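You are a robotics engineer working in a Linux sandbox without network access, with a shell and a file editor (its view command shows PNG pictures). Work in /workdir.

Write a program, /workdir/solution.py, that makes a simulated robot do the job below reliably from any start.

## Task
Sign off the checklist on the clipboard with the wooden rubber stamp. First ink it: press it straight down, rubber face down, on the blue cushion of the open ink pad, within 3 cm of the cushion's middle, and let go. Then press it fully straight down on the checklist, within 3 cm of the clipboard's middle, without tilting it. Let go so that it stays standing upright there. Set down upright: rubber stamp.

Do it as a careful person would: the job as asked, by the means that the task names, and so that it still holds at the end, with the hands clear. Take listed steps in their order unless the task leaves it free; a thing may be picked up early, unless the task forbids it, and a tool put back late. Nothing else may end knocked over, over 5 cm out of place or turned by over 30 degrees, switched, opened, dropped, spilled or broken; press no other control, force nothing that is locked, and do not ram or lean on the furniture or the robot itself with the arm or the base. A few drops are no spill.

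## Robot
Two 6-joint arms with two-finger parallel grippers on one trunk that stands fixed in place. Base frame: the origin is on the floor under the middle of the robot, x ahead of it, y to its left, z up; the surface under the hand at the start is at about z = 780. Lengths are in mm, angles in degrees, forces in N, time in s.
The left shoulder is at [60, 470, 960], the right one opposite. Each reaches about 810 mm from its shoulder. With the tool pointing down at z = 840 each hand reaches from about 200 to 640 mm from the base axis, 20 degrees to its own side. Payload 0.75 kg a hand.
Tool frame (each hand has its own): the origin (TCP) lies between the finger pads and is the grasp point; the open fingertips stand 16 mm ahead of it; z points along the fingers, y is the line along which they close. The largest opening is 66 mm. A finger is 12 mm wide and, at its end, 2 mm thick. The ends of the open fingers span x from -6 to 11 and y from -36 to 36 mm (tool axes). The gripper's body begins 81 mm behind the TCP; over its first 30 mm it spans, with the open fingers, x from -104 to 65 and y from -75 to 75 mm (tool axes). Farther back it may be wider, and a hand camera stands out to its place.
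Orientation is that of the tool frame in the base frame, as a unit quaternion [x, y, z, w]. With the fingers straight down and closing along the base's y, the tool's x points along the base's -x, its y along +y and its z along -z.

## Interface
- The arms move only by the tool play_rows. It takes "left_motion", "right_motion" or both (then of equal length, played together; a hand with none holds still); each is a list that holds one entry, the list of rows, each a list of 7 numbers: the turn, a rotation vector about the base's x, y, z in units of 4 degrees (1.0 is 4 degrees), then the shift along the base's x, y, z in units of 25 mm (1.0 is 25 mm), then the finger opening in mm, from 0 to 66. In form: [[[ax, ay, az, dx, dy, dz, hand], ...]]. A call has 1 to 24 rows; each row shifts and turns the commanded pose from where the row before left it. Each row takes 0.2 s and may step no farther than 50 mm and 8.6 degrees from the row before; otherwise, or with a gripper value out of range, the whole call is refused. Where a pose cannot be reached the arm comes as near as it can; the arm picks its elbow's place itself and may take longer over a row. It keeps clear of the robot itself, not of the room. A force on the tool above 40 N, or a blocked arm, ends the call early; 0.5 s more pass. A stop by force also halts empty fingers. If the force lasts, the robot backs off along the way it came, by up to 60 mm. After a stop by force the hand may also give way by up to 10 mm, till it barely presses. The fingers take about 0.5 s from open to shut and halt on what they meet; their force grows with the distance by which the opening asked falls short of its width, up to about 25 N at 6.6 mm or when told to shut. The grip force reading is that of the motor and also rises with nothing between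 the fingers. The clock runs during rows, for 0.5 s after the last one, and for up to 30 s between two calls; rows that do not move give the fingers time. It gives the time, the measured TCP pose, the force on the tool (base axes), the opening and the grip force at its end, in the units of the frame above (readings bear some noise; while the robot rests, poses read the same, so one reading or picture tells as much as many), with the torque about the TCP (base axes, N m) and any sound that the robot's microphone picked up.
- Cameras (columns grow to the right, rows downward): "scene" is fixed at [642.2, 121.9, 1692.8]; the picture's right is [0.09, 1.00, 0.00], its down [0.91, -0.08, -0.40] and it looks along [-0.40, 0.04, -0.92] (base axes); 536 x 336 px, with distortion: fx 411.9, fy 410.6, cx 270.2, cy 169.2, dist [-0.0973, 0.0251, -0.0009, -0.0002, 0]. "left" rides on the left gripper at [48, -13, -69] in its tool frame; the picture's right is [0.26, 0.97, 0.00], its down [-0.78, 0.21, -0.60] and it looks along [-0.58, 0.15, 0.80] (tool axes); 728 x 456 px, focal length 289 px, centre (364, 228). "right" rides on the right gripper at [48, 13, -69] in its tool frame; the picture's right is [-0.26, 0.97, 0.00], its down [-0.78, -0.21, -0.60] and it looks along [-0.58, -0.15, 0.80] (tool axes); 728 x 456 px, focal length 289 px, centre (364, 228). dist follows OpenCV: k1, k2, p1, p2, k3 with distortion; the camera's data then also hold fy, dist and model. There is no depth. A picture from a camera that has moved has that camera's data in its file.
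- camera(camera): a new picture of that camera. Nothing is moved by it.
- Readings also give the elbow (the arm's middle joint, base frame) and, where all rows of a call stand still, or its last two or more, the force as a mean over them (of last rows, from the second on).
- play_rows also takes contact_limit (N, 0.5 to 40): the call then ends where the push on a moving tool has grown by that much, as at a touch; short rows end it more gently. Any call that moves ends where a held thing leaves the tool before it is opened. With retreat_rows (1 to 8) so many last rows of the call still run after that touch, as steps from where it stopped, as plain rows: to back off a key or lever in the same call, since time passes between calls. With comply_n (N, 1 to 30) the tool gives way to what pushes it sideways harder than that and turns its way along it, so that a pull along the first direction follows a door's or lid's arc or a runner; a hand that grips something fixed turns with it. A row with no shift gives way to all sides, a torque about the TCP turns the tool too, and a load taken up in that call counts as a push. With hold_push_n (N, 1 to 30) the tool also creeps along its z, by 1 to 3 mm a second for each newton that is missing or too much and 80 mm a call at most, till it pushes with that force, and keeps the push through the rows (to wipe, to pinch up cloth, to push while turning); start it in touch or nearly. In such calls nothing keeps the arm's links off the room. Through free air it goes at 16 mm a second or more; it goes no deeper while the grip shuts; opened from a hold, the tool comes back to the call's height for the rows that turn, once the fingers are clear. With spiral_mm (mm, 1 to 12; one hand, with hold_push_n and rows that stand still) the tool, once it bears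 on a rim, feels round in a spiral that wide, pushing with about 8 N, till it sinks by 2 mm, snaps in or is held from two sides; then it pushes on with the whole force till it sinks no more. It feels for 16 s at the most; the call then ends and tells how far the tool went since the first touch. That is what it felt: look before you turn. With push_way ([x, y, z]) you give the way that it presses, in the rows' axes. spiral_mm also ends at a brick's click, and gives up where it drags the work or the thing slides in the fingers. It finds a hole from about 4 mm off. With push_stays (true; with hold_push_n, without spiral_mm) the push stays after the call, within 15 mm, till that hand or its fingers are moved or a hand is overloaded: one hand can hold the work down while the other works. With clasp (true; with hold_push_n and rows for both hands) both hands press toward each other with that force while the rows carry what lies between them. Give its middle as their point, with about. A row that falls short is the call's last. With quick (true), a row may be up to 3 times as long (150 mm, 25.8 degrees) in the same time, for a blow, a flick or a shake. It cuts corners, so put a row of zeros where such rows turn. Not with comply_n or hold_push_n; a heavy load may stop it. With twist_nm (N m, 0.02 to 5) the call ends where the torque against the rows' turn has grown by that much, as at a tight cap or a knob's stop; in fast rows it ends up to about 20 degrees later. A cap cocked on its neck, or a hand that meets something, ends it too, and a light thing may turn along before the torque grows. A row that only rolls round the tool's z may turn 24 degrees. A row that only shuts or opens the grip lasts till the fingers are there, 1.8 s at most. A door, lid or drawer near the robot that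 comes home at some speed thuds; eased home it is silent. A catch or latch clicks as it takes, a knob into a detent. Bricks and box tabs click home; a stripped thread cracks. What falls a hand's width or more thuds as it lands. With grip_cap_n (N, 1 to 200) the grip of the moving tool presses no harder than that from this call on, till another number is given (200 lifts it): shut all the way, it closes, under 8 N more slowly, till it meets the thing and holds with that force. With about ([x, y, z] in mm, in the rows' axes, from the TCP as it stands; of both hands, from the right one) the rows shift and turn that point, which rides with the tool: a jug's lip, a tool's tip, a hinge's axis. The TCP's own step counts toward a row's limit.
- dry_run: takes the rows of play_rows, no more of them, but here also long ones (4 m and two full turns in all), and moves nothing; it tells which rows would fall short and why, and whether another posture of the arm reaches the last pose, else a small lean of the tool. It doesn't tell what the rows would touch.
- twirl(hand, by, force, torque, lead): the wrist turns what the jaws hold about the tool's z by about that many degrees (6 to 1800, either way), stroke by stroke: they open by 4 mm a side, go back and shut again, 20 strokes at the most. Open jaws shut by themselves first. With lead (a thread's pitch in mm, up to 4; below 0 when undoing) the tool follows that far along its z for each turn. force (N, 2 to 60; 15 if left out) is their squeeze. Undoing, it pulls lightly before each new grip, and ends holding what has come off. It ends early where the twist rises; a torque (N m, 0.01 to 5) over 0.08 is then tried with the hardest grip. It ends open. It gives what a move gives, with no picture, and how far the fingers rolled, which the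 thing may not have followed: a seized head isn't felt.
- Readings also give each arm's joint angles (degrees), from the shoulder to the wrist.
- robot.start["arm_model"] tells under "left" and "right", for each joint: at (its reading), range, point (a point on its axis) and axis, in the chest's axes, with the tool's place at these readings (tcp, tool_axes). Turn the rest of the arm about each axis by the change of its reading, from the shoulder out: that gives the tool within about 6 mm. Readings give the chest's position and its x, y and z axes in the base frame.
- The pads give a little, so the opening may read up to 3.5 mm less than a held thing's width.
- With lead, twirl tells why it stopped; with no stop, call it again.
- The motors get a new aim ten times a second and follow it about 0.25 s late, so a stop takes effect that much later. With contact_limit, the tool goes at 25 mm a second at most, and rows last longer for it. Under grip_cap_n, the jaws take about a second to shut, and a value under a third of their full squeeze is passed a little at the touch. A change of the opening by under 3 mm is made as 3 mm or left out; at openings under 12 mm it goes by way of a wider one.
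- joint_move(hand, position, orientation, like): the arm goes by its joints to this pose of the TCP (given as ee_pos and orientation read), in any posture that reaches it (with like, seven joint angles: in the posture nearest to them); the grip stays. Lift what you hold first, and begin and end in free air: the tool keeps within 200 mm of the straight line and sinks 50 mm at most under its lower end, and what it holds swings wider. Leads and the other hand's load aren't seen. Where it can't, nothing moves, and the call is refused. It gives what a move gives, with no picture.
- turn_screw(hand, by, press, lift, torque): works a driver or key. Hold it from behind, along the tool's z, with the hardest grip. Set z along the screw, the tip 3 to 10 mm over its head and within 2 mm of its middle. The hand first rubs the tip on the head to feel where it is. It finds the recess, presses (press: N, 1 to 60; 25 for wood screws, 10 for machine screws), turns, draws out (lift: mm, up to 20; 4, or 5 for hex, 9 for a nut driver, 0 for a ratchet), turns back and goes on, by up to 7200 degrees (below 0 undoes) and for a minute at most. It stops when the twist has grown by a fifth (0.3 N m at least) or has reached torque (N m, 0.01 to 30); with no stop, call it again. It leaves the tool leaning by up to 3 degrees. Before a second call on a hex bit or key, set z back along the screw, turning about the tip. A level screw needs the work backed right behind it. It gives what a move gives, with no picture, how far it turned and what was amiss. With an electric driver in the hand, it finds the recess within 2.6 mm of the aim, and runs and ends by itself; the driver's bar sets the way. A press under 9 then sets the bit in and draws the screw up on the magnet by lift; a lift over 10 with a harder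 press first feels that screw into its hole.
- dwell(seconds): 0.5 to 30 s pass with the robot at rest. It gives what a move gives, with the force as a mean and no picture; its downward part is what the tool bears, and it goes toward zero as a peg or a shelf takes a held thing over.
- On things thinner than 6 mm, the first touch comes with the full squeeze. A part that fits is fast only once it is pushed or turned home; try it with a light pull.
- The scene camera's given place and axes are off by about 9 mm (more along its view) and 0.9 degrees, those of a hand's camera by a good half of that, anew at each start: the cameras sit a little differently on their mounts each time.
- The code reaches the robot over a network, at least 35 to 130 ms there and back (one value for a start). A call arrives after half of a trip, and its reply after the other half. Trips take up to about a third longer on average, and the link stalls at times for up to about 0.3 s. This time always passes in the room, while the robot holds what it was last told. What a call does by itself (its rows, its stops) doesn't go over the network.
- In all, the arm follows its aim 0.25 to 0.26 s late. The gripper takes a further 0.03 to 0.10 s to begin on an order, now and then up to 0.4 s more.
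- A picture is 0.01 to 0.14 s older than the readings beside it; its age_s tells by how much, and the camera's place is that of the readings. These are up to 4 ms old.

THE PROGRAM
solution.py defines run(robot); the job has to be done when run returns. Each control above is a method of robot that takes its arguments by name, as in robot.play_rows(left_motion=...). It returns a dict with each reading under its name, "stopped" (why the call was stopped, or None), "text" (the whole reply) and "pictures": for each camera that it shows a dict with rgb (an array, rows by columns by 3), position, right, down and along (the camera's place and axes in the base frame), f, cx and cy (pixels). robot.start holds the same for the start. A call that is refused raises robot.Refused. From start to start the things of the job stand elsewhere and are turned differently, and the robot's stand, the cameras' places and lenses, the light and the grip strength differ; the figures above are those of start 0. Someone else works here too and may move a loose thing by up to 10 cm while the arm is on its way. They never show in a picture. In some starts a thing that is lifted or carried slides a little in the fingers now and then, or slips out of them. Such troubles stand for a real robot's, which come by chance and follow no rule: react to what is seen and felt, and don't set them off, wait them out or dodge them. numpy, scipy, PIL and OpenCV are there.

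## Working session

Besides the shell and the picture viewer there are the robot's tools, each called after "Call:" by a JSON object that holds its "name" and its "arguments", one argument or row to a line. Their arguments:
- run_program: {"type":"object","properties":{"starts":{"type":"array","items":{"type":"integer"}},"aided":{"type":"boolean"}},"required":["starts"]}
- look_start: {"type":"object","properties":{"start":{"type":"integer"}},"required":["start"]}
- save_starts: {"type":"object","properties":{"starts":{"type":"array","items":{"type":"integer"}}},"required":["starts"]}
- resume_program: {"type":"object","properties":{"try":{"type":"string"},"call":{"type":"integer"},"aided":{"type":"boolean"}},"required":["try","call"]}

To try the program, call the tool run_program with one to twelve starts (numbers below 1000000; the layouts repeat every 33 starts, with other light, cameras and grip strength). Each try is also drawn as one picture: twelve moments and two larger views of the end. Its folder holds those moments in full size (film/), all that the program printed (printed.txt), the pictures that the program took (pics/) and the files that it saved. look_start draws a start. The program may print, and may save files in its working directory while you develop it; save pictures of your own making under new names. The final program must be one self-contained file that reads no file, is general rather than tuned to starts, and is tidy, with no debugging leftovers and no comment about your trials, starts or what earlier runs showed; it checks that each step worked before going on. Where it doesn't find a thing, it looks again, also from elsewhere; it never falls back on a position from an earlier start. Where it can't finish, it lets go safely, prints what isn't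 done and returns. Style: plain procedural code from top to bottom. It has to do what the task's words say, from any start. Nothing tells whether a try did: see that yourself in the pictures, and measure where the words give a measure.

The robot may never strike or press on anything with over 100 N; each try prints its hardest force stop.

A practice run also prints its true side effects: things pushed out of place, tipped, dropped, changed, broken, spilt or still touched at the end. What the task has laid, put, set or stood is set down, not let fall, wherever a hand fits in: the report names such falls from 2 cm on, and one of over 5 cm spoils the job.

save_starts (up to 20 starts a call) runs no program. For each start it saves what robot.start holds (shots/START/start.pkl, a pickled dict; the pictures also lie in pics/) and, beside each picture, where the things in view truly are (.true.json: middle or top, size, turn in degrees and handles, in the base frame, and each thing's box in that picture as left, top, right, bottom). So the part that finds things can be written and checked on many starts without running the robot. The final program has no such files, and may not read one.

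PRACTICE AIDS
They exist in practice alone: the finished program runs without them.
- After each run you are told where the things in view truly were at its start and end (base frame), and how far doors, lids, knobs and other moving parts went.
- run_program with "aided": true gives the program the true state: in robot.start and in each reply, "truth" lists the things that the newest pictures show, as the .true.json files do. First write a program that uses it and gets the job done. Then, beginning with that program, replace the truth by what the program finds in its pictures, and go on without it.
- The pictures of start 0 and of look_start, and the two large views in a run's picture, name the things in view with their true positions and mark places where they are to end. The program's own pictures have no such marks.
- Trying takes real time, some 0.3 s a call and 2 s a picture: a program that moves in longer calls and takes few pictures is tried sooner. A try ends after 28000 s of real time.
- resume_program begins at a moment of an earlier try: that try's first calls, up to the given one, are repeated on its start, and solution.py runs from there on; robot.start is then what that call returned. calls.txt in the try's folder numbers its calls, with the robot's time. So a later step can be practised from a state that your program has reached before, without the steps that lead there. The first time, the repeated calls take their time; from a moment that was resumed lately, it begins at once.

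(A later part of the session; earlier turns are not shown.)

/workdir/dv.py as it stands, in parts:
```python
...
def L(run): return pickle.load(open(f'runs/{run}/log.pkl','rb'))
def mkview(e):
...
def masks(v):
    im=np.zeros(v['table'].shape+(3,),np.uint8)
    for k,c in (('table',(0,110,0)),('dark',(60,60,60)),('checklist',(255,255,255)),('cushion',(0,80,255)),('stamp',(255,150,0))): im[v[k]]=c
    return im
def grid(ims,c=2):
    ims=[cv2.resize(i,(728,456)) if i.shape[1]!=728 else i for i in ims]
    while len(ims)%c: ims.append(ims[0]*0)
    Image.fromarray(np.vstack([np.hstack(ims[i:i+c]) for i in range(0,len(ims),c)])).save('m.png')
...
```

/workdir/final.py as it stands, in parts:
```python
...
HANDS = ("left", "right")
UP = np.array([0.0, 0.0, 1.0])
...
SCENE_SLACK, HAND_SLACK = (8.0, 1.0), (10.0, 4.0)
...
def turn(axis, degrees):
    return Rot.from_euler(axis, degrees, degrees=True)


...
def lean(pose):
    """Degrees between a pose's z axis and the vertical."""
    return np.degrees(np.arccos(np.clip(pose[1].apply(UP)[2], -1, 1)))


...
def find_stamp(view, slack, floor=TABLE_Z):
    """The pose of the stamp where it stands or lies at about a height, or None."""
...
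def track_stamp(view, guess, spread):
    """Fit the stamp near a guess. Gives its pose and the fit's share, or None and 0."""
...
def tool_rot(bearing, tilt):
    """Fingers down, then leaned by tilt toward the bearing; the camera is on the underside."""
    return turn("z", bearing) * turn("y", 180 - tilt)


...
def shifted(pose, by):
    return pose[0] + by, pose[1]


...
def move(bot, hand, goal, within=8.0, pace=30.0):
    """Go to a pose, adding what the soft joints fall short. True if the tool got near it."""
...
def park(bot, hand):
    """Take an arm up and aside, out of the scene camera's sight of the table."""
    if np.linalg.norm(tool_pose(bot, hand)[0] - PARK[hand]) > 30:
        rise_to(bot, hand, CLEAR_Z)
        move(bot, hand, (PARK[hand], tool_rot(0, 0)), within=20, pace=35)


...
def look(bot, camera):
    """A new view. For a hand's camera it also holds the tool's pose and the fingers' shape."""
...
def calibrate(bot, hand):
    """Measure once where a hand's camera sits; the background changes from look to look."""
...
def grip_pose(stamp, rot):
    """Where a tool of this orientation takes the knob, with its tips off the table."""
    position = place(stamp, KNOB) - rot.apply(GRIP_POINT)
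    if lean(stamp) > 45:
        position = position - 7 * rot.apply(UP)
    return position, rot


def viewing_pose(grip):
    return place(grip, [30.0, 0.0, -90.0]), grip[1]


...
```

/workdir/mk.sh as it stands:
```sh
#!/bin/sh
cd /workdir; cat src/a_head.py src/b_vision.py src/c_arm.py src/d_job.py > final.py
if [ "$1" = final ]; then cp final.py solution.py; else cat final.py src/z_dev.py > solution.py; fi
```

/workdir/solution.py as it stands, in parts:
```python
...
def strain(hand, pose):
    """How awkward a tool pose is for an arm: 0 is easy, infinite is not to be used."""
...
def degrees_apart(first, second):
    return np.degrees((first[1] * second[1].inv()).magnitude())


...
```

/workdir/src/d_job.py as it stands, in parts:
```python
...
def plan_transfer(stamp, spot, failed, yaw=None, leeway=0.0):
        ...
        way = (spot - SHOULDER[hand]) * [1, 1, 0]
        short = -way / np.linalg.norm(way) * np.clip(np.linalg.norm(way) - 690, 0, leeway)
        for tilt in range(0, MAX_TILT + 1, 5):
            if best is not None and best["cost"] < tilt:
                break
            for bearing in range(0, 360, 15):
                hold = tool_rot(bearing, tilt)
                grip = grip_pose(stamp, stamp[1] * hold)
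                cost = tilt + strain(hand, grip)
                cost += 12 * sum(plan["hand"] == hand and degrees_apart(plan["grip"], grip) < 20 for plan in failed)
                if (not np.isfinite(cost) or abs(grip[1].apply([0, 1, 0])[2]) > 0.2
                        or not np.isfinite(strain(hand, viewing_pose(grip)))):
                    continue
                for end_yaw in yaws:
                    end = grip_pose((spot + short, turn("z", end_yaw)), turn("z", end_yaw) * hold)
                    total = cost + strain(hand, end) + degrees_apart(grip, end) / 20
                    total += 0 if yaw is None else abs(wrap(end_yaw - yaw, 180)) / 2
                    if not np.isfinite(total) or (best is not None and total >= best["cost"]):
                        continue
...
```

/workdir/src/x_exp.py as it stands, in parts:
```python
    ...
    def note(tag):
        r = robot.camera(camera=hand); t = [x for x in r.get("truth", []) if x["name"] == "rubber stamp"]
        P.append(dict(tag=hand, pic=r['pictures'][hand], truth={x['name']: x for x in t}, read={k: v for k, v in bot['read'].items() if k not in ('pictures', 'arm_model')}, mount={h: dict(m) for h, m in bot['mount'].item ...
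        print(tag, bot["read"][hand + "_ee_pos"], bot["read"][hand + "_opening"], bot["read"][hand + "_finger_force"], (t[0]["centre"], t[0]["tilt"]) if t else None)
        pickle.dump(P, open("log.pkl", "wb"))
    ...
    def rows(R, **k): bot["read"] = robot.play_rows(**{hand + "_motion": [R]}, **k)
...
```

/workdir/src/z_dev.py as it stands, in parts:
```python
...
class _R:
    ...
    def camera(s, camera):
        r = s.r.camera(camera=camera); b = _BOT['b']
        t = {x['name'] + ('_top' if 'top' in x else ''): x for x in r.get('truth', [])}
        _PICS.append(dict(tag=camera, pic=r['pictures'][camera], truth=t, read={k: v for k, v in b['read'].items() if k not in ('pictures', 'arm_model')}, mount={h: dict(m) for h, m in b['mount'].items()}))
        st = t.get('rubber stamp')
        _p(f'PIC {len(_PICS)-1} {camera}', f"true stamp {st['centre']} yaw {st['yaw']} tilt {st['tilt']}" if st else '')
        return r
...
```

```bash
cd /workdir && cat src/x_exp.py; echo -------; cat src/y_slip.py; echo ------; cat src/z_dev.py
```

```text
import pickle
def run(robot):
    bot = {"robot": robot, "read": robot.start, "opening": dict.fromkeys(HANDS, OPEN), "floor": TABLE_Z, "green": {}, "mount": {}}
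    P = []
    for camera in ("scene", "left", "right"):
        r = robot.camera(camera=camera); picture = r["pictures"][camera]
        if camera == "scene": st = [x for x in r["truth"] if x["name"] == "rubber stamp"][0]
        view = make_view(picture)
        bot["green"][camera] = view["green"]
        bot["mount"][camera] = {"error": np.zeros(3), "known": False}
        if camera in HANDS:
            position, rot = tool_pose(bot, camera)
            bot["mount"][camera].update(given=rot.inv().apply(view["eye"] - position), axes=rot.inv().apply(view["axes"]))
    stamp = find_stamp(look(bot, "scene"), SCENE_SLACK, 780.)
    best = None
    for hand in HANDS:
        for tilt in range(0, 40, 5):
            for b in range(0, 360, 15):
                for roll in range(0, 360, 15):
                    rot = tool_rot(b, tilt) * turn("z", roll)
                    if abs(rot.apply([0, 1, 0]) @ stamp[1].apply(UP)) > 0.15: continue
                    c = tilt + strain(hand, grip_pose(stamp, rot))
                    if best is None or c < best[0]: best = c, hand, rot
    c, hand, rot = best; print(c, hand, 180 - lean((0, rot)))
    def note(tag):
        r = robot.camera(camera=hand); t = [x for x in r.get("truth", []) if x["name"] == "rubber stamp"]
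        P.append(dict(tag=hand, pic=r['pictures'][hand], truth={x['name']: x for x in t}, read={k: v for k, v in bot['read'].items() if k not in ('pictures', 'arm_model')}, mount={h: dict(m) for h, m in bot['mount'].items()}))
        print(tag, bot["read"][hand + "_ee_pos"], bot["read"][hand + "_opening"], bot["read"][hand + "_finger_force"], (t[0]["centre"], t[0]["tilt"]) if t else None)
        pickle.dump(P, open("log.pkl", "wb"))
    vp = viewing_pose(grip_pose(stamp, rot))
    move(bot, hand, shifted(vp, 60 * UP), within=20); calibrate(bot, hand); move(bot, hand, vp); note("view")
    s = find_stamp(look(bot, hand), HAND_SLACK, 780.); print(s is not None); stamp = s or stamp
    for back in (45, 0, 0):
        move(bot, hand, shifted(grip_pose(stamp, rot), -back * rot.apply(UP)), within=3, pace=12); note("near")
        s, sh = track_stamp(look(bot, hand), stamp, (6, 6, 6, 3, 3, 5)); print(sh); stamp = s or stamp
    def rows(R, **k): bot["read"] = robot.play_rows(**{hand + "_motion": [R]}, **k)
    rows([[0, 0, 0, 0, 0, 0, 0]] * 12, grip_cap_n=CAP); note("shut")
    for i in range(4):
        rows([[0, 0, 0, 0, 0, 0.2, 0]] * 4); note("lift")
    for cap in (3, 2, 1.5, 1):
        if cap < CAP: rows([[0, 0, 0, 0, 0, 0, 0]] * 6, grip_cap_n=cap); note(f"cap {cap}")
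    for i in range(2):
        rows([[0, 0, 0, 0, 0, s * 0.5, 0] for s in (1, -1) * 3]); note("jiggle")
-------


# ---- development only: let the stamp go on the way, once
_play0 = play; _SLIP = {'n': 0, 'done': False}
def play(bot, hand, poses):
    rng = np.random.default_rng(int(abs(sum(bot['robot'].start['left_ee_pos'])) * 10))
    leg, part, tip, way = 1 + int(rng.uniform() > 0.5), rng.uniform(0.2, 0.9), TIP, rng.uniform(0, 2 * np.pi)
    if not _SLIP['done'] and bot['opening'][hand] == SHUT and np.linalg.norm((poses[-1][0] - poses[0][0])[:2]) > 80:
        _SLIP['n'] += 1
        if _SLIP['n'] == leg:
            _SLIP['done'] = True; k = int(part * (len(poses) - 1))
            print('SLIP leg', leg, 'part', round(part, 2), 'tip', tip)
            if tip:
                _play0(bot, hand, poses[:k + 1]); p = tool_pose(bot, hand)
                axis = p[1].apply([0, 1, 0]) * rng.choice([-1, 1]) if 180 - lean(p) < 15 else -p[1].apply([0, 1, 0])
                axis = Rot.from_rotvec([0, 0, rng.uniform(-.7, .7)]).apply(axis)
                _play0(bot, hand, [(p[0], Rot.from_rotvec(axis * a, degrees=True) * p[1]) for a in np.linspace(0, tip, 7)])
                set_fingers(bot, hand, OPEN)
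            else:
                rows = [[*((b[1] * a[1].inv()).as_rotvec(degrees=True) / 4).tolist(), *((b[0] - a[0]) / 25).tolist(), SHUT if i < k else OPEN] for i, (a, b) in enumerate(zip(poses, poses[1:]))][:k + 2]
                for f in range(0, len(rows), 24): bot['read'] = bot['robot'].play_rows(**{hand + '_motion': [rows[f:f + 24]]})
            set_fingers(bot, hand, SHUT)
            return False
    return _play0(bot, hand, poses)
------


# ---- development tracing
import pickle as _pk
_T = open("trace.txt", "w"); _PICS = []; _BOT = {}
def _p(*a): print(f"{_BOT['b']['read']['clock']:6.1f}" if _BOT else '', *a, file=_T, flush=True)
def _f(p): return 'None' if p is None else f"{np.round(p[0],1).tolist()} z{np.round(np.degrees(p[1].apply(UP)[:2]),1).tolist()} yaw {heading(p):.0f}"
def _wrap(name, show):
    f = globals()[name]
    def g(*a, **k):
        if a and isinstance(a[0], dict) and 'robot' in a[0]: _BOT['b'] = a[0]
        r = f(*a, **k); s = show(r, *a, **k)
        if s: _p(name, s)
        return r
    globals()[name] = g
def _tr(d):
    t = [x for x in d.get('truth', []) if x['name'] == 'rubber stamp']
    return f"T {t[0]['centre']} {t[0]['yaw']} tilt {t[0]['tilt']}" if t else ''
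_wait = wait
def wait(bot, hand):
    import sys
    _wait(bot, hand)
    if sys._getframe(1).f_code.co_name == 'press_down':
        held = bot['held']; _p('pressed: force', bot['read'][hand + '_force']); look_holding(bot, hand); bot['held'] = held
def _play(r, bot, h, poses):
    d = bot['read']
    print(d['clock'], h, len(poses) - 1, np.round(poses[-1][0] - poses[0][0], 1), d[h + '_ee_pos'], d[h + '_force'], d[h + '_opening'], np.round(np.degrees(tool_pose(bot, h)[1].apply(UP)[:2]), 1), d['stopped'] or '', _tr(d), file=_M, flush=True)
    return None if r else 'STOP ' + str(d['stopped'])
_M = open("moves.txt", "w")
class _R:
    def __init__(s, r): s.r = r; s.start = r.start
    def __getattr__(s, n): return getattr(s.r, n)
    def camera(s, camera):
        r = s.r.camera(camera=camera); b = _BOT['b']
        t = {x['name'] + ('_top' if 'top' in x else ''): x for x in r.get('truth', [])}
        _PICS.append(dict(tag=camera, pic=r['pictures'][camera], truth=t, read={k: v for k, v in b['read'].items() if k not in ('pictures', 'arm_model')}, mount={h: dict(m) for h, m in b['mount'].items()}))
        st = t.get('rubber stamp')
        _p(f'PIC {len(_PICS)-1} {camera}', f"true stamp {st['centre']} yaw {st['yaw']} tilt {st['tilt']}" if st else '')
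        return r
_wrap('park', lambda r, *a: None)
_wrap('play', _play)
_wrap('move', lambda r, bot, h, g, **k: None if r else f'FAILED {np.round(g[0]).tolist()} at {tool_pose(bot, h)[0].tolist()} op {bot["read"][h + "_opening"]}')
_wrap('find_stamp', lambda r, *a, **k: _f(r))
_wrap('find_target', lambda r, v, n, *a, **k: n + ' ' + _f(r))
_wrap('track_target', lambda r, v, n, g, sp: None if sp[0] > 30 else n + ' ' + (f'{(r[0][0]-g[0]).round(1).tolist()} share {r[1]:.2f}' if r[0] else 'None'))
_wrap('shows', lambda r, v, c, sh, p: f'{c} {r:.2f}' if len(sh) == 1 and np.abs(sh[0]).max() < 45 else None)
_wrap('square_up', lambda r, v, n, g: str((r[1]*turn('z',-heading(g))).as_rotvec(degrees=True).round(1).tolist()))
_wrap('has_moved', lambda r, *a: str(r))
_wrap('register_scene', lambda r, b, e: f'{r} {e.round(1).tolist()}')
def _ts(v, r): return _f(r) + ('' if r is None else f" knob in tool {relative(v['tool'], (place(r, KNOB), r[1]))[0].round(1).tolist()} {relative(v['tool'], r)[1].apply(UP).__mul__(57.3).round(1)[:2].tolist()}")
_wrap('track_stamp', lambda r, v, g, sp: _ts(v, r[0]) + f' sh {r[1]:.2f}' if sp[3] == 3 else None)
_lh = look_holding
def look_holding(bot, hand):
    v = _lh(bot, hand); _p('track_stamp', 'None' if v is None else _ts(v, compose(v['tool'], bot['held']))); return v
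_wrap('put_back', lambda r, *a: 'done')
_wrap('mount_error', lambda r, *a: str(None if r is None else r.round(1)))
_wrap('plan_transfer', lambda r, *a, **k: 'None' if r is None else f"{r['hand']} tilt {180 - lean(r['grip']):.0f} cost {r['cost']:.0f} grip {r['grip'][0].round().tolist()} end {r['end'][0].round().tolist()} {heading(r['end']):.0f}")
_wrap('free_spot', lambda r, *a: str(r))
_wrap('set_fingers', lambda r, bot, h, o: f"{o} -> {bot['read'][h + '_opening']} at {bot['read'][h + '_ee_pos']}")
_wrap('press_down', lambda r, bot, h, *a: f"{a} {r} at {bot['read'][h + '_ee_pos']}")
_wrap('line_up', lambda r, *a: str(r))
_wrap('stands_on', lambda r, *a: str(r))
_wrap('transfer', lambda r, b, p, n, *a: f'{n} {r}')
_run = run
def run(robot):
    try: _run(_R(robot))
    finally:
        _pk.dump(_PICS, open('log.pkl', 'wb')); _T.close(); _M.close()
```

```bash
cd /workdir && python3 - <<'E'
import re
p='src/d_job.py'; s=open(p).read()
old='''                cost = tilt + strain(hand, grip)
                cost += 12 * sum(plan["hand"] == hand and degrees_apart(plan["grip"], grip) < 20 for plan in failed)
'''
new='''                alike = sum(old["hand"] == hand and degrees_apart(old["grip"], grip) < 20 for old in failed)
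                cost = tilt + strain(hand, grip) + 12 * alike
'''
assert old in s; open(p,'w').write(s.replace(old,new))
E
./mk.sh final && python3 -c "import solution" && awk 'length>112' solution.py; wc -l solution.py
```

```text
932 solution.py
```

Call:
{"name": "run_program", "arguments": {
  "starts": [200,201,202,203,204,205,206,207,208,209,210,211]
}}

```text
start 200: the program ran to its end; ended at 171 s after 150 calls; force stops 0; side effects: none; picture: runs/019_start200/film.png
truly, at the start (base frame, mm): rubber stamp middle [490.0, -159.0, 819.0], turned -90.0 degrees; ink pad top [358.0, -370.0, 794.0], turned -69.0 degrees; clipboard middle [426.0, 159.0, 789.0], turned 177.0 degrees; ink pad middle [392.0, -357.0, 788.0], turned -69.0 degrees; shirt back panel middle [690.0, -41.0, 783.0], its own corners [[594.0, 248.0, 783.0], [600.0, -325.0, 782.0], [638.0, -306.0, 784.0], [711.0, 120.0, 785.0]], 57% lying open
truly, at the end (base frame, mm): rubber stamp middle [417.0, 125.0, 823.0], turned -120.0 degrees; ink pad top [358.0, -370.0, 794.0], turned -69.0 degrees; clipboard middle [425.0, 134.0, 789.0], turned 178.0 degrees; ink pad middle [392.0, -357.0, 788.0], turned -69.0 degrees
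Done: the stamp was inked and stands on the checklist.

start 201: the program ran to its end; ended at 123 s after 122 calls; force stops 0; side effects: none; picture: runs/019_start201/film.png
truly, at the start (base frame, mm): rubber stamp middle [450.0, -118.0, 819.0], turned -90.0 degrees; ink pad top [456.0, -430.0, 794.0], turned 144.0 degrees; clipboard middle [453.0, 116.0, 789.0], turned -165.0 degrees; ink pad middle [435.0, -459.0, 788.0], turned 144.0 degrees
truly, at the end (base frame, mm): rubber stamp middle [442.0, 97.0, 823.0], turned -31.0 degrees; ink pad top [456.0, -430.0, 794.0], turned 144.0 degrees; clipboard middle [453.0, 116.0, 789.0], turned -165.0 degrees; ink pad middle [435.0, -459.0, 788.0], turned 144.0 degrees
Done: the stamp was inked and stands on the checklist.

start 202: the program ran to its end; ended at 125 s after 109 calls; force stops 0; side effects: none; picture: runs/019_start202/film.png
truly, at the start (base frame, mm): rubber stamp middle [518.0, -72.0, 819.0], turned -90.0 degrees; ink pad top [364.0, -161.0, 794.0], turned -6.0 degrees; clipboard middle [430.0, 150.0, 789.0], turned 0.0 degrees; ink pad middle [368.0, -125.0, 788.0], turned -6.0 degrees; looped cloth scrap middle [710.0, 287.0, 785.0]; bundle ticket middle [716.0, 319.0, 780.0], its own corners [[680.0, 335.0, 780.0], [691.0, 290.0, 780.0], [751.0, 304.0, 780.0], [741.0, 349.0, 780.0]], 100% lying open
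truly, at the end (base frame, mm): rubber stamp middle [431.0, 148.0, 823.0], turned -30.0 degrees; ink pad top [364.0, -161.0, 794.0], turned -6.0 degrees; clipboard middle [430.0, 150.0, 789.0], turned 0.0 degrees
Done: the stamp was inked and stands on the checklist.

start 203: the program ran to its end; ended at 119 s after 118 calls; force stops 0; side effects: none; picture: runs/019_start203/film.png
truly, at the start (base frame, mm): rubber stamp middle [327.0, -99.0, 819.0], turned -90.0 degrees; ink pad top [319.0, -354.0, 794.0], turned -35.0 degrees; clipboard middle [397.0, 189.0, 789.0], turned -179.0 degrees; ink pad middle [340.0, -324.0, 788.0], turned -35.0 degrees; shirt back panel middle [640.0, -141.0, 783.0], its own corners [[544.0, 148.0, 783.0], [550.0, -425.0, 782.0], [588.0, -406.0, 784.0], [661.0, 20.0, 785.0]], 57% lying open; shirt back panel middle [723.0, -132.0, 782.0], its own corners [[534.0, 143.0, 782.0], [548.0, -412.0, 782.0], [896.0, -388.0, 782.0], [826.0, 63.0, 783.0]], 100% lying open; shirt back panel middle [729.0, -139.0, 781.0], its own corners [[542.0, 156.0, 781.0], [551.0, -442.0, 780.0], [904.0, -411.0, 780.0], [881.0, 142.0, 781.0]], 100% lying open; shirt back panel middle [726.0, -123.0, 780.0], its own corners [[529.0, 162.0, 780.0], [554.0, -423.0, 780.0], [904.0, -386.0, 780.0], [876.0, 163.0, 780.0]], 100% lying open
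truly, at the end (base frame, mm): rubber stamp middle [387.0, 178.0, 823.0], turned -46.0 degrees; ink pad top [319.0, -354.0, 794.0], turned -35.0 degrees; clipboard middle [397.0, 189.0, 789.0], turned -179.0 degrees; ink pad middle [340.0, -324.0, 788.0], turned -35.0 degrees
Done: the stamp was inked and stands on the checklist.

start 204: the program ran to its end; ended at 111 s after 102 calls; force stops 0; side effects: none; picture: runs/019_start204/film.png
truly, at the start (base frame, mm): rubber stamp middle [436.0, -122.0, 819.0], turned -90.0 degrees; ink pad top [367.0, -327.0, 794.0], turned -101.0 degrees; clipboard middle [399.0, 110.0, 789.0], turned -178.0 degrees; ink pad middle [403.0, -334.0, 788.0], turned -101.0 degrees; shirt back panel middle [690.0, -91.0, 783.0], its own corners [[594.0, 198.0, 783.0], [600.0, -374.0, 782.0], [638.0, -356.0, 784.0], [711.0, 70.0, 785.0]], 57% lying open
truly, at the end (base frame, mm): rubber stamp middle [395.0, 106.0, 823.0], turned -120.0 degrees; ink pad top [368.0, -327.0, 794.0], turned -101.0 degrees; clipboard middle [399.0, 110.0, 789.0], turned -178.0 degrees; ink pad middle [403.0, -334.0, 788.0], turned -101.0 degrees
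Done: the stamp was inked and stands on the checklist.

start 205: the program ran to its end; ended at 150 s after 140 calls; force stops 0; side effects: none; picture: runs/019_start205/film.png
truly, at the start (base frame, mm): rubber stamp middle [344.0, -172.0, 819.0], turned -90.0 degrees; ink pad top [468.0, -154.0, 794.0], turned -23.0 degrees; clipboard middle [425.0, 212.0, 789.0], turned -2.0 degrees; ink pad middle [482.0, -121.0, 788.0], turned -23.0 degrees; looped cloth scrap middle [760.0, 287.0, 785.0]; bundle ticket middle [766.0, 320.0, 780.0], its own corners [[730.0, 335.0, 780.0], [741.0, 290.0, 780.0], [801.0, 304.0, 780.0], [791.0, 349.0, 780.0]], 100% lying open
truly, at the end (base frame, mm): rubber stamp middle [426.0, 213.0, 823.0], turned -14.0 degrees; ink pad top [468.0, -154.0, 794.0], turned -23.0 degrees; clipboard middle [425.0, 212.0, 789.0], turned -2.0 degrees
Done: the stamp was inked and stands on the checklist.

start 206: the program ran to its end; ended at 104 s after 103 calls; force stops 0; side effects: none; picture: runs/019_start206/film.png
truly, at the start (base frame, mm): rubber stamp middle [481.0, 11.0, 819.0], turned -90.0 degrees; ink pad top [421.0, -100.0, 794.0], turned 132.0 degrees; clipboard middle [438.0, 432.0, 789.0], turned 65.0 degrees; looped cloth scrap middle [710.0, 337.0, 785.0]; bundle ticket middle [716.0, 370.0, 780.0], its own corners [[680.0, 385.0, 780.0], [691.0, 340.0, 780.0], [751.0, 354.0, 780.0], [741.0, 399.0, 780.0]], 100% lying open; uncut label strip middle [666.0, -708.0, 750.0], its own corners [[365.0, -635.0, 750.0], [357.0, -693.0, 750.0], [967.0, -781.0, 750.0], [975.0, -723.0, 750.0]], 100% lying open
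truly, at the end (base frame, mm): rubber stamp middle [445.0, 433.0, 823.0], turned -40.0 degrees; ink pad top [421.0, -100.0, 794.0], turned 131.0 degrees; clipboard middle [438.0, 432.0, 789.0], turned 65.0 degrees
Done: the stamp was inked and stands on the checklist.

start 207: the program ran to its end; ended at 96 s after 87 calls; force stops 0; side effects: none; picture: runs/019_start207/film.png
truly, at the start (base frame, mm): rubber stamp middle [324.0, 163.0, 819.0], turned -90.0 degrees; ink pad top [429.0, -4.0, 794.0], turned -139.0 degrees; clipboard middle [416.0, 428.0, 789.0], turned 177.0 degrees; ink pad middle [453.0, -31.0, 788.0], turned -139.0 degrees; shirt back panel middle [690.0, -41.0, 783.0], its own corners [[594.0, 248.0, 783.0], [600.0, -324.0, 782.0], [638.0, -306.0, 784.0], [711.0, 120.0, 785.0]], 57% lying open; looped cloth scrap middle [710.0, 387.0, 785.0]; bundle ticket middle [716.0, 420.0, 780.0], its own corners [[680.0, 435.0, 780.0], [691.0, 390.0, 780.0], [751.0, 404.0, 780.0], [741.0, 449.0, 780.0]], 100% lying open
truly, at the end (base frame, mm): rubber stamp middle [417.0, 427.0, 823.0], turned -150.0 degrees; ink pad top [429.0, -4.0, 794.0], turned -139.0 degrees; clipboard middle [416.0, 428.0, 789.0], turned 177.0 degrees
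Done: the stamp was inked and stands on the checklist.

start 208: the program ran to its end; ended at 108 s after 103 calls; force stops 0; side effects: none; picture: runs/019_start208/film.png
truly, at the start (base frame, mm): rubber stamp middle [444.0, 119.0, 819.0], turned -90.0 degrees; ink pad top [461.0, 1.0, 794.0], turned 157.0 degrees; clipboard middle [445.0, 444.0, 789.0], turned 110.0 degrees; ink pad middle [447.0, -32.0, 788.0], turned 157.0 degrees; shirt back panel middle [690.0, -41.0, 783.0], its own corners [[594.0, 248.0, 783.0], [600.0, -324.0, 782.0], [638.0, -306.0, 784.0], [711.0, 120.0, 785.0]], 57% lying open
truly, at the end (base frame, mm): rubber stamp middle [443.0, 444.0, 823.0], turned -30.0 degrees; ink pad top [461.0, 1.0, 794.0], turned 158.0 degrees; clipboard middle [445.0, 444.0, 789.0], turned 110.0 degrees
Done: the stamp was inked and stands on the checklist.

start 209: the program ran to its end; ended at 134 s after 120 calls; force stops 0; side effects: none; picture: runs/019_start209/film.png
truly, at the start (base frame, mm): rubber stamp middle [394.0, -29.0, 819.0], turned -90.0 degrees; ink pad top [367.0, -197.0, 794.0], turned -67.0 degrees; clipboard middle [385.0, 281.0, 789.0], turned 170.0 degrees; ink pad middle [400.0, -183.0, 788.0], turned -67.0 degrees; shirt back panel middle [640.0, -41.0, 783.0], its own corners [[544.0, 248.0, 783.0], [550.0, -324.0, 782.0], [588.0, -306.0, 784.0], [661.0, 120.0, 785.0]], 57% lying open; shirt back panel middle [723.0, -32.0, 782.0], its own corners [[534.0, 243.0, 782.0], [549.0, -311.0, 782.0], [896.0, -288.0, 782.0], [826.0, 163.0, 783.0]], 100% lying open; shirt back panel middle [729.0, -39.0, 781.0], its own corners [[542.0, 256.0, 781.0], [551.0, -342.0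, 780.0], [905.0, -311.0, 780.0], [881.0, 242.0, 781.0]], 100% lying open; shirt back panel middle [726.0, -23.0, 780.0], its own corners [[529.0, 262.0, 780.0], [554.0, -323.0, 780.0], [904.0, -286.0, 780.0], [876.0, 263.0, 780.0]], 100% lying open
truly, at the end (base frame, mm): rubber stamp middle [386.0, 286.0, 823.0], turned -76.0 degrees; ink pad top [367.0, -197.0, 794.0], turned -67.0 degrees; clipboard middle [385.0, 281.0, 789.0], turned 170.0 degrees
Done: the stamp was inked and stands on the checklist.

start 210: the program ran to its end; ended at 112 s after 95 calls; force stops 0; side effects: none; picture: runs/019_start210/film.png
truly, at the start (base frame, mm): rubber stamp middle [311.0, -194.0, 819.0], turned -90.0 degrees; ink pad top [486.0, -488.0, 794.0], turned 93.0 degrees; clipboard middle [377.0, 42.0, 789.0], turned -11.0 degrees; ink pad middle [450.0, -490.0, 788.0], turned 93.0 degrees; shirt back panel middle [640.0, -141.0, 783.0], its own corners [[544.0, 148.0, 783.0], [550.0, -425.0, 782.0], [588.0, -406.0, 784.0], [661.0, 20.0, 785.0]], 57% lying open
truly, at the end (base frame, mm): rubber stamp middle [377.0, 43.0, 823.0], turned -76.0 degrees; ink pad top [486.0, -488.0, 794.0], turned 93.0 degrees; clipboard middle [377.0, 42.0, 789.0], turned -11.0 degrees; ink pad middle [450.0, -490.0, 788.0], turned 93.0 degrees
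truly, parts that move: iron heat dial turns from 0 (shut) to 240 (open) degrees: 180 at the start, 180 to 180 on the way, 180 at the end
Done: the stamp was inked and stands on the checklist.

start 211: the program ran to its end; ended at 191 s after 174 calls; force stops 0; side effects: none; picture: runs/019_start211/film.png
truly, at the start (base frame, mm): rubber stamp middle [454.0, -108.0, 819.0], turned -90.0 degrees; ink pad top [395.0, -272.0, 794.0], turned 114.0 degrees; clipboard middle [394.0, 99.0, 789.0], turned 0.0 degrees; ink pad middle [362.0, -287.0, 788.0], turned 114.0 degrees; shirt back panel middle [690.0, -91.0, 783.0], its own corners [[594.0, 198.0, 783.0], [600.0, -374.0, 782.0], [638.0, -356.0, 784.0], [711.0, 70.0, 785.0]], 57% lying open
truly, at the end (base frame, mm): rubber stamp middle [393.0, 100.0, 823.0], turned -90.0 degrees; ink pad top [395.0, -272.0, 794.0], turned 114.0 degrees; clipboard middle [394.0, 99.0, 789.0], turned 0.0 degrees
Done: the stamp was inked and stands on the checklist.
```

View /workdir/runs/019_start201/film.png

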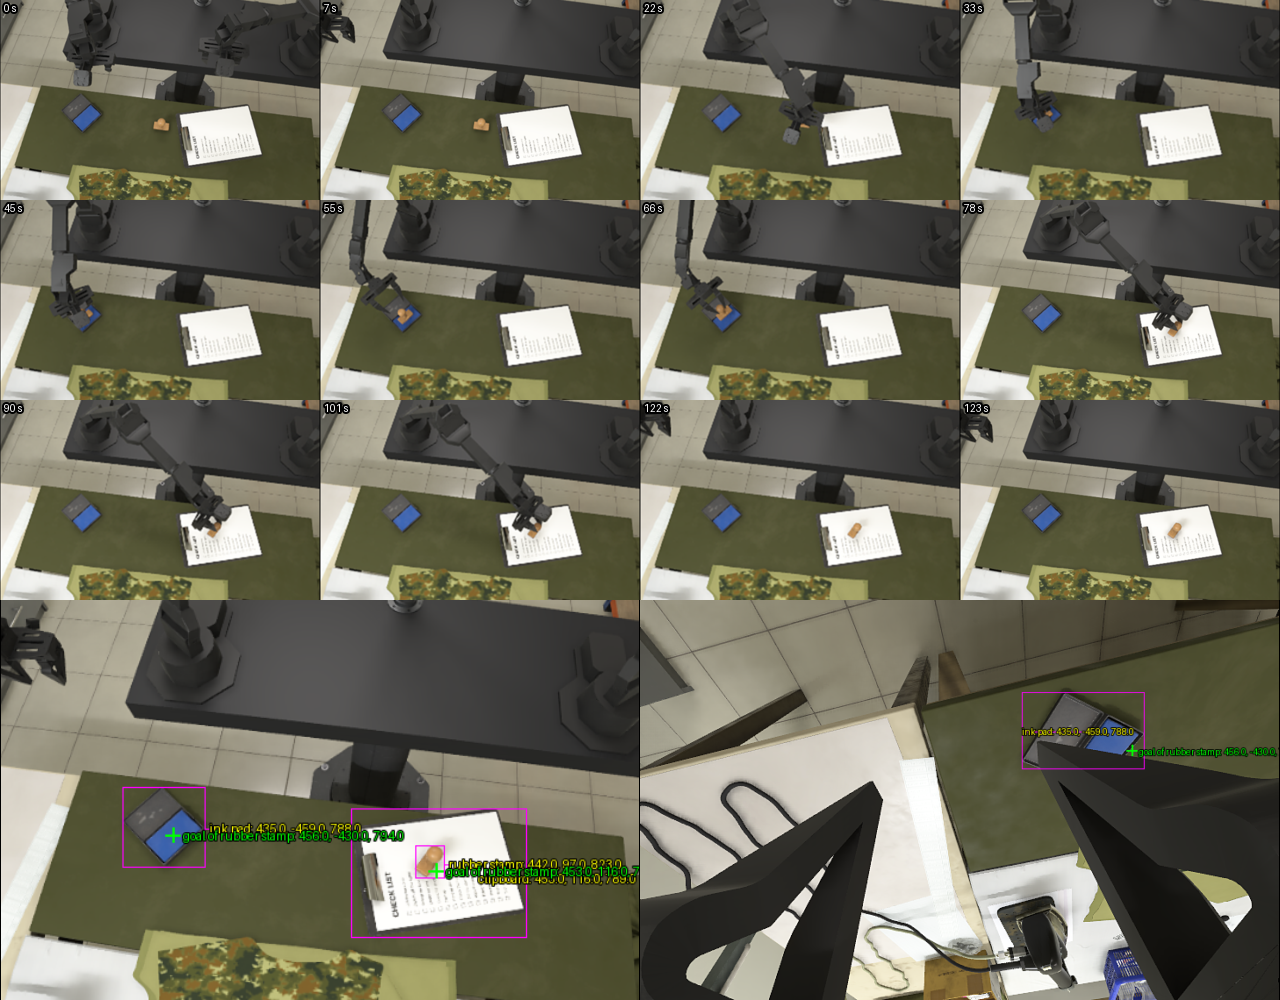

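```bash
cd /workdir && cp -r src src_bak4 && cp solution.py good_019.py && (cat final.py; echo; echo "CAP = 4"; cat src/x_exp.py) > solution.py && tail -5 runs/017_start18/calls.txt | cut -c1-200; sed -n 80,92p runs/017_start18/calls.txt | cut -c1-160
```

```text
85 84.3 s camera
86 85.7 s play_rows
87 87.5 s play_rows
88 91.8 s play_rows
89 91.9 s camera
80 78.7 s play_rows
81 78.7 s camera
82 80.2 s play_rows
83 82.9 s play_rows
84 84.3 s play_rows
85 84.3 s camera
86 85.7 s play_rows
87 87.5 s play_rows
88 91.8 s play_rows
89 91.9 s camera
```

Call:
{"name": "resume_program", "arguments": {
  "try": "017_start18",
  "call": 88,
  "aided": true
}}

```text
start 18: the program ran to its end; ended at 131 s after 43 calls; force stops 0; side effects: stamp tipped; stamp was dropped, not set down; stamp was not pressed home; picture: runs/020_start18/film.png
truly, at the start (base frame, mm): rubber stamp middle [461.0, 6.0, 819.0], turned -90.0 degrees; ink pad top [308.0, -88.0, 794.0], turned 163.0 degrees; clipboard middle [359.0, 313.0, 789.0], turned 11.0 degrees; uncut label strip middle [616.0, -758.0, 750.0], its own corners [[315.0, -685.0, 750.0], [307.0, -743.0, 750.0], [917.0, -831.0, 750.0], [925.0, -773.0, 750.0]], 100% lying open; looped cloth scrap middle [660.0, 287.0, 785.0]; bundle ticket middle [666.0, 320.0, 780.0], its own corners [[630.0, 335.0, 780.0], [641.0, 290.0, 780.0], [701.0, 304.0, 780.0], [691.0, 349.0, 780.0]], 100% lying open
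truly, at the end (base frame, mm): rubber stamp middle [389.0, 31.0, 796.0], turned -28.0 degrees; ink pad top [308.0, -88.0, 794.0], turned 163.0 degrees; clipboard middle [359.0, 313.0, 789.0], turned 11.0 degrees; ink pad middle [297.0, -123.0, 788.0], turned 163.0 degrees; shirt back panel middle [640.0, -141.0, 783.0], its own corners [[544.0, 148.0, 783.0], [550.0, -424.0, 782.0], [588.0, -406.0, 784.0], [661.0, 20.0, 785.0]], 57% lying open
0.22739414013264903 right 0.0
view [294.7, -37.1, 891.7] 66.1 0.1 ([301.0, 15.0, 796.0], 89)
True
near [291.8, 1.7, 849.0] 66.1 0.0 ([389.0, 31.0, 796.0], 89)
0
near [290.6, 0.6, 804.8] 66.1 0.1 ([389.0, 31.0, 796.0], 89)
0
near [290.7, -0.6, 803.5] 66.1 0.0 ([389.0, 31.0, 796.0], 89)
0
shut [290.7, -3.4, 800.4] 0.4 0.1 ([389.0, 31.0, 796.0], 89)
lift [287.8, -8.9, 802.6] 0.4 0.1 ([389.0, 31.0, 796.0], 89)
lift [288.0, -9.4, 817.2] 0.4 0.0 ([389.0, 31.0, 796.0], 89)
lift [288.3, -8.6, 837.1] 0.4 0.1 ([389.0, 31.0, 796.0], 89)
lift [289.4, -7.4, 856.5] 0.4 0.0 ([389.0, 31.0, 796.0], 89)
cap 3 [289.4, -6.8, 857.5] 0.4 0.0 ([389.0, 31.0, 796.0], 89)
cap 2 [289.8, -6.4, 858.3] 0.4 0.1 ([389.0, 31.0, 796.0], 89)
cap 1.5 [289.9, -6.1, 859.3] 0.4 0.1 ([389.0, 31.0, 796.0], 89)
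cap 1 [289.9, -5.6, 860.2] 0.4 0.1 ([389.0, 31.0, 796.0], 89)
jiggle [290.8, -3.8, 866.9] 0.4 0.1 ([389.0, 31.0, 796.0], 89)
jiggle [290.5, -4.6, 866.1] 0.4 0.0 ([389.0, 31.0, 796.0], 89)
```

```bash
cd /workdir && python3 - <<'E'
p='src/x_exp.py'; s=open(p).read()
a=s.index('    stamp = find_stamp(look(bot, "scene")'); b=s.index('    def rows(R')
s=s[:a]+'''    def note(tag):
        r = robot.camera(camera=hand); t = [x for x in r.get("truth", []) if x["name"] == "rubber stamp"]
        P.append(dict(tag=hand, pic=r['pictures'][hand], truth={x['name']: x for x in t}, read={k: v for k, v in bot['read'].items() if k not in ('pictures', 'arm_model')}, mount={h: dict(m) for h, m in bot['mount'].items()}))
        print(tag, bot["read"][hand + "_ee_pos"], bot["read"][hand + "_opening"], bot["read"][hand + "_finger_force"], (t[0]["centre"], t[0]["tilt"]) if t else None)
        pickle.dump(P, open("log.pkl", "wb"))
    for attempt in range(3):
        for h in HANDS: park(bot, h)
        stamp = find_stamp(look(bot, "scene"), SCENE_SLACK, 780.)
        best = None
        for hand in HANDS:
            for tilt in range(0, 40, 5):
                for b in range(0, 360, 15):
                    for roll in range(0, 360, 15):
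                        rot = tool_rot(b, tilt) * turn("z", roll)
                        if abs(rot.apply([0, 1, 0]) @ stamp[1].apply(UP)) > 0.15: continue
                        c = tilt + strain(hand, grip_pose(stamp, rot))
                        if best is None or c < best[0]: best = c, hand, rot
        c, hand, rot = best; print(c, hand, 180 - lean((0, rot)), lean(stamp))
        vp = viewing_pose(grip_pose(stamp, rot))
        move(bot, hand, shifted(vp, 60 * UP), within=20); calibrate(bot, hand); move(bot, hand, vp); note("view")
        s = find_stamp(look(bot, hand), HAND_SLACK, 780.); print(s is not None); stamp = s or stamp
        for back in (45, 0, 0):
            move(bot, hand, shifted(grip_pose(stamp, rot), -back * rot.apply(UP)), within=3, pace=12); note("near")
            s, sh = track_stamp(look(bot, hand), stamp, (6, 6, 6, 3, 3, 5)); print(sh); stamp = s or stamp
            if s is None: break
        if s is not None: break
'''+s[b:]
open(p,'w').write(s)
E
(cat final.py; echo; echo "CAP = 4"; cat src/x_exp.py) > solution.py
```

```text
(no output)
```

Call:
{"name": "resume_program", "arguments": {
  "try": "017_start18",
  "call": 88,
  "aided": true
}}

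```text
start 18: the program ran to its end; ended at 170 s after 66 calls; force stops 0; side effects: stamp tipped; stamp was dropped, not set down; stamp was not pressed home; picture: runs/021_start18/film.png
truly, at the start (base frame, mm): rubber stamp middle [461.0, 6.0, 819.0], turned -90.0 degrees; ink pad top [308.0, -88.0, 794.0], turned 163.0 degrees; clipboard middle [359.0, 313.0, 789.0], turned 11.0 degrees; uncut label strip middle [616.0, -758.0, 750.0], its own corners [[315.0, -685.0, 750.0], [307.0, -743.0, 750.0], [917.0, -831.0, 750.0], [925.0, -773.0, 750.0]], 100% lying open; looped cloth scrap middle [660.0, 287.0, 785.0]; bundle ticket middle [666.0, 320.0, 780.0], its own corners [[630.0, 335.0, 780.0], [641.0, 290.0, 780.0], [701.0, 304.0, 780.0], [691.0, 349.0, 780.0]], 100% lying open
truly, at the end (base frame, mm): rubber stamp middle [389.0, 31.0, 796.0], turned -28.0 degrees; ink pad top [308.0, -88.0, 794.0], turned 163.0 degrees; clipboard middle [359.0, 313.0, 789.0], turned 11.0 degrees; ink pad middle [297.0, -123.0, 788.0], turned 163.0 degrees; shirt back panel middle [640.0, -141.0, 783.0], its own corners [[544.0, 148.0, 783.0], [550.0, -424.0, 782.0], [588.0, -406.0, 784.0], [661.0, 20.0, 785.0]], 57% lying open; shirt back panel middle [723.0, -132.0, 782.0], its own corners [[534.0, 143.0, 782.0], [549.0, -411.0, 782.0], [896.0, -388.0, 782.0], [826.0, 63.0, 783.0]], 100% lying open; shirt back panel middle [726.0, -123.0, 780.0], its own corners [[529.0, 162.0, 780.0], [554.0, -423.0, 780.0], [904.0, -386.0, 780.0], [876.0, 163.0, 780.0]], 100% lying open; shirt back panel middle [729.0, -139.0, 781.0], its own corners [[542.0, 156.0, 781.0], [551.0, -442.0, 780.0], [905.0, -411.0, 780.0], [881.0, 142.0, 781.0]],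 100% lying open; looped cloth scrap middle [660.0, 287.0, 785.0]; bundle ticket middle [666.0, 320.0, 780.0], its own corners [[630.0, 335.0, 780.0], [641.0, 290.0, 780.0], [701.0, 304.0, 780.0], [691.0, 349.0, 780.0]], 100% lying open
0.222675164217559 right 0.0 90.22256123865266
view [295.0, -37.9, 887.6] 66.1 0.1 ([301.0, 15.0, 796.0], 89)
True
near [291.1, 0.0, 849.2] 66.1 0.1 ([389.0, 31.0, 796.0], 89)
0
15.981736144292583 left 15.0 90.22580662869265
view [397.9, 42.8, 893.8] 66.1 0.2 ([389.0, 31.0, 796.0], 89)
False
near [389.0, 9.7, 845.8] 66.1 0.1 ([389.0, 31.0, 796.0], 89)
0
16.007585329926503 left 15.0 90.22347748103816
view [397.0, 42.3, 893.7] 66.1 0.1 ([389.0, 31.0, 796.0], 89)
False
near [389.3, 9.4, 844.7] 66.1 0.1 ([389.0, 31.0, 796.0], 89)
0
shut [389.2, 8.0, 845.2] 0.4 0.1 ([389.0, 31.0, 796.0], 89)
lift [387.6, 10.3, 849.9] 0.4 0.1 ([389.0, 31.0, 796.0], 89)
lift [387.3, 10.7, 863.1] 0.4 0.0 ([389.0, 31.0, 796.0], 89)
lift [388.3, 8.9, 883.7] 0.4 0.1 ([389.0, 31.0, 796.0], 89)
lift [388.8, 8.3, 902.6] 0.4 0.0 ([389.0, 31.0, 796.0], 89)
cap 3 [389.1, 7.8, 904.1] 0.4 0.1 ([389.0, 31.0, 796.0], 89)
cap 2 [389.3, 7.5, 905.0] 0.4 0.0 ([389.0, 31.0, 796.0], 89)
cap 1.5 [389.5, 7.2, 905.9] 0.4 0.0 ([389.0, 31.0, 796.0], 89)
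cap 1 [389.8, 6.9, 906.8] 0.4 0.0 ([389.0, 31.0, 796.0], 89)
jiggle [390.4, 5.7, 911.7] 0.4 0.0 ([389.0, 31.0, 796.0], 89)
jiggle [390.8, 5.0, 913.6] 0.4 0.0 ([389.0, 31.0, 796.0], 89)
```

```bash
cd /workdir && cat dv.py; ls runs/021_start18 runs/021_start18/pics | head -60
```

```text
import pickle,sys,numpy as np,cv2
from final import *
from PIL import Image
def L(run): return pickle.load(open(f'runs/{run}/log.pkl','rb'))
def mkview(e):
    cam=e['tag']; view=make_view(e['pic'])
    if cam in HANDS:
        mount=e['mount'][cam]
        rot = Rot.from_matrix(view["axes"].T @ mount["axes"])
        view["tool"] = (view["eye"] - rot.apply(mount["given"]), rot)
        view["eye"] = view["eye"] + rot.apply(mount["error"])
        view["covers"] = [place(view["tool"], part) for part in finger_shape(e["read"][cam + "_opening"])]
    elif 'scene' in e['mount']: view['eye']=view['eye']+e['mount']['scene']['error']
    return view
def proj(view,P):
    seen=(np.atleast_2d(P)-view['eye'])@view['axes'].T
    return cv2.projectPoints(seen,np.zeros(3),np.zeros(3),view['lens'],view['dist'])[0][:,0]
def masks(v):
    im=np.zeros(v['table'].shape+(3,),np.uint8)
    for k,c in (('table',(0,110,0)),('dark',(60,60,60)),('checklist',(255,255,255)),('cushion',(0,80,255)),('stamp',(255,150,0))): im[v[k]]=c
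    return im
def grid(ims,c=2):
    ims=[cv2.resize(i,(728,456)) if i.shape[1]!=728 else i for i in ims]
    while len(ims)%c: ims.append(ims[0]*0)
    Image.fromarray(np.vstack([np.hstack(ims[i:i+c]) for i in range(0,len(ims),c)])).save('m.png')
def f(p): return 'None' if p is None else f"{np.round(p[0],1).tolist()} z{np.round(np.degrees(p[1].apply(UP)[:2]),1).tolist()} yaw {heading(p):.0f}"
def draw(e,*things):
    v=mkview(e); im=e['pic']['rgb'].copy()
    for n,col in (('checklist',(255,0,0)),('stamp',(0,255,0))):
        for c in blobs(v[n],200): im[c[:,1],c[:,0]]=col
    for shape,pose in things:
        if pose is None: continue
        for part in shape:
            P=place(pose,part)
            if len(part)==4:
                P=np.vstack([np.linspace(P[i],P[(i+1)%4],60) for i in range(4)]); P=P[(P-v['eye'])@v['axes'][2]>20]
                for u in proj(v,P): cv2.circle(im,tuple(np.clip(u,-999,1999).astype(int).tolist()),1,(0,255,255),-1)
            else: cv2.polylines(im,[cv2.convexHull(proj(v,P).astype(np.int32))],True,(0,255,255),1)
    return im
runs/021_start18:
calls.txt
film
film.png
log.pkl
pics
printed.txt
solution.py

runs/021_start18/pics:
105_scene.json
105_scene.png
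106_left.json
106_left.png
107_right.json
107_right.png
108_scene.json
108_scene.png
111_right.json
111_right.png
114_right.json
114_right.png
115_right.json
115_right.png
118_right.json
118_right.png
119_right.json
119_right.png
126_scene.json
126_scene.png
130_left.json
130_left.png
132_left.json
132_left.png
133_left.json
133_left.png
136_left.json
136_left.png
137_left.json
137_left.png
145_scene.json
145_scene.png
150_left.json
150_left.png
151_left.json
151_left.png
154_left.json
154_left.png
155_left.json
155_left.png
158_left.json
158_left.png
160_left.json
160_left.png
162_left.json
162_left.png
164_left.json
164_left.png
166_left.json
166_left.png
```

```bash
cd /workdir && python3 - <<'E'
from dv import *
P=L('021_start18')
ims=[]
for i in (0,2,3):
    e=P[i]; ims+= [e['pic']['rgb'], masks(mkview(e))]
grid(ims)
E
```

```text
(no output)
```

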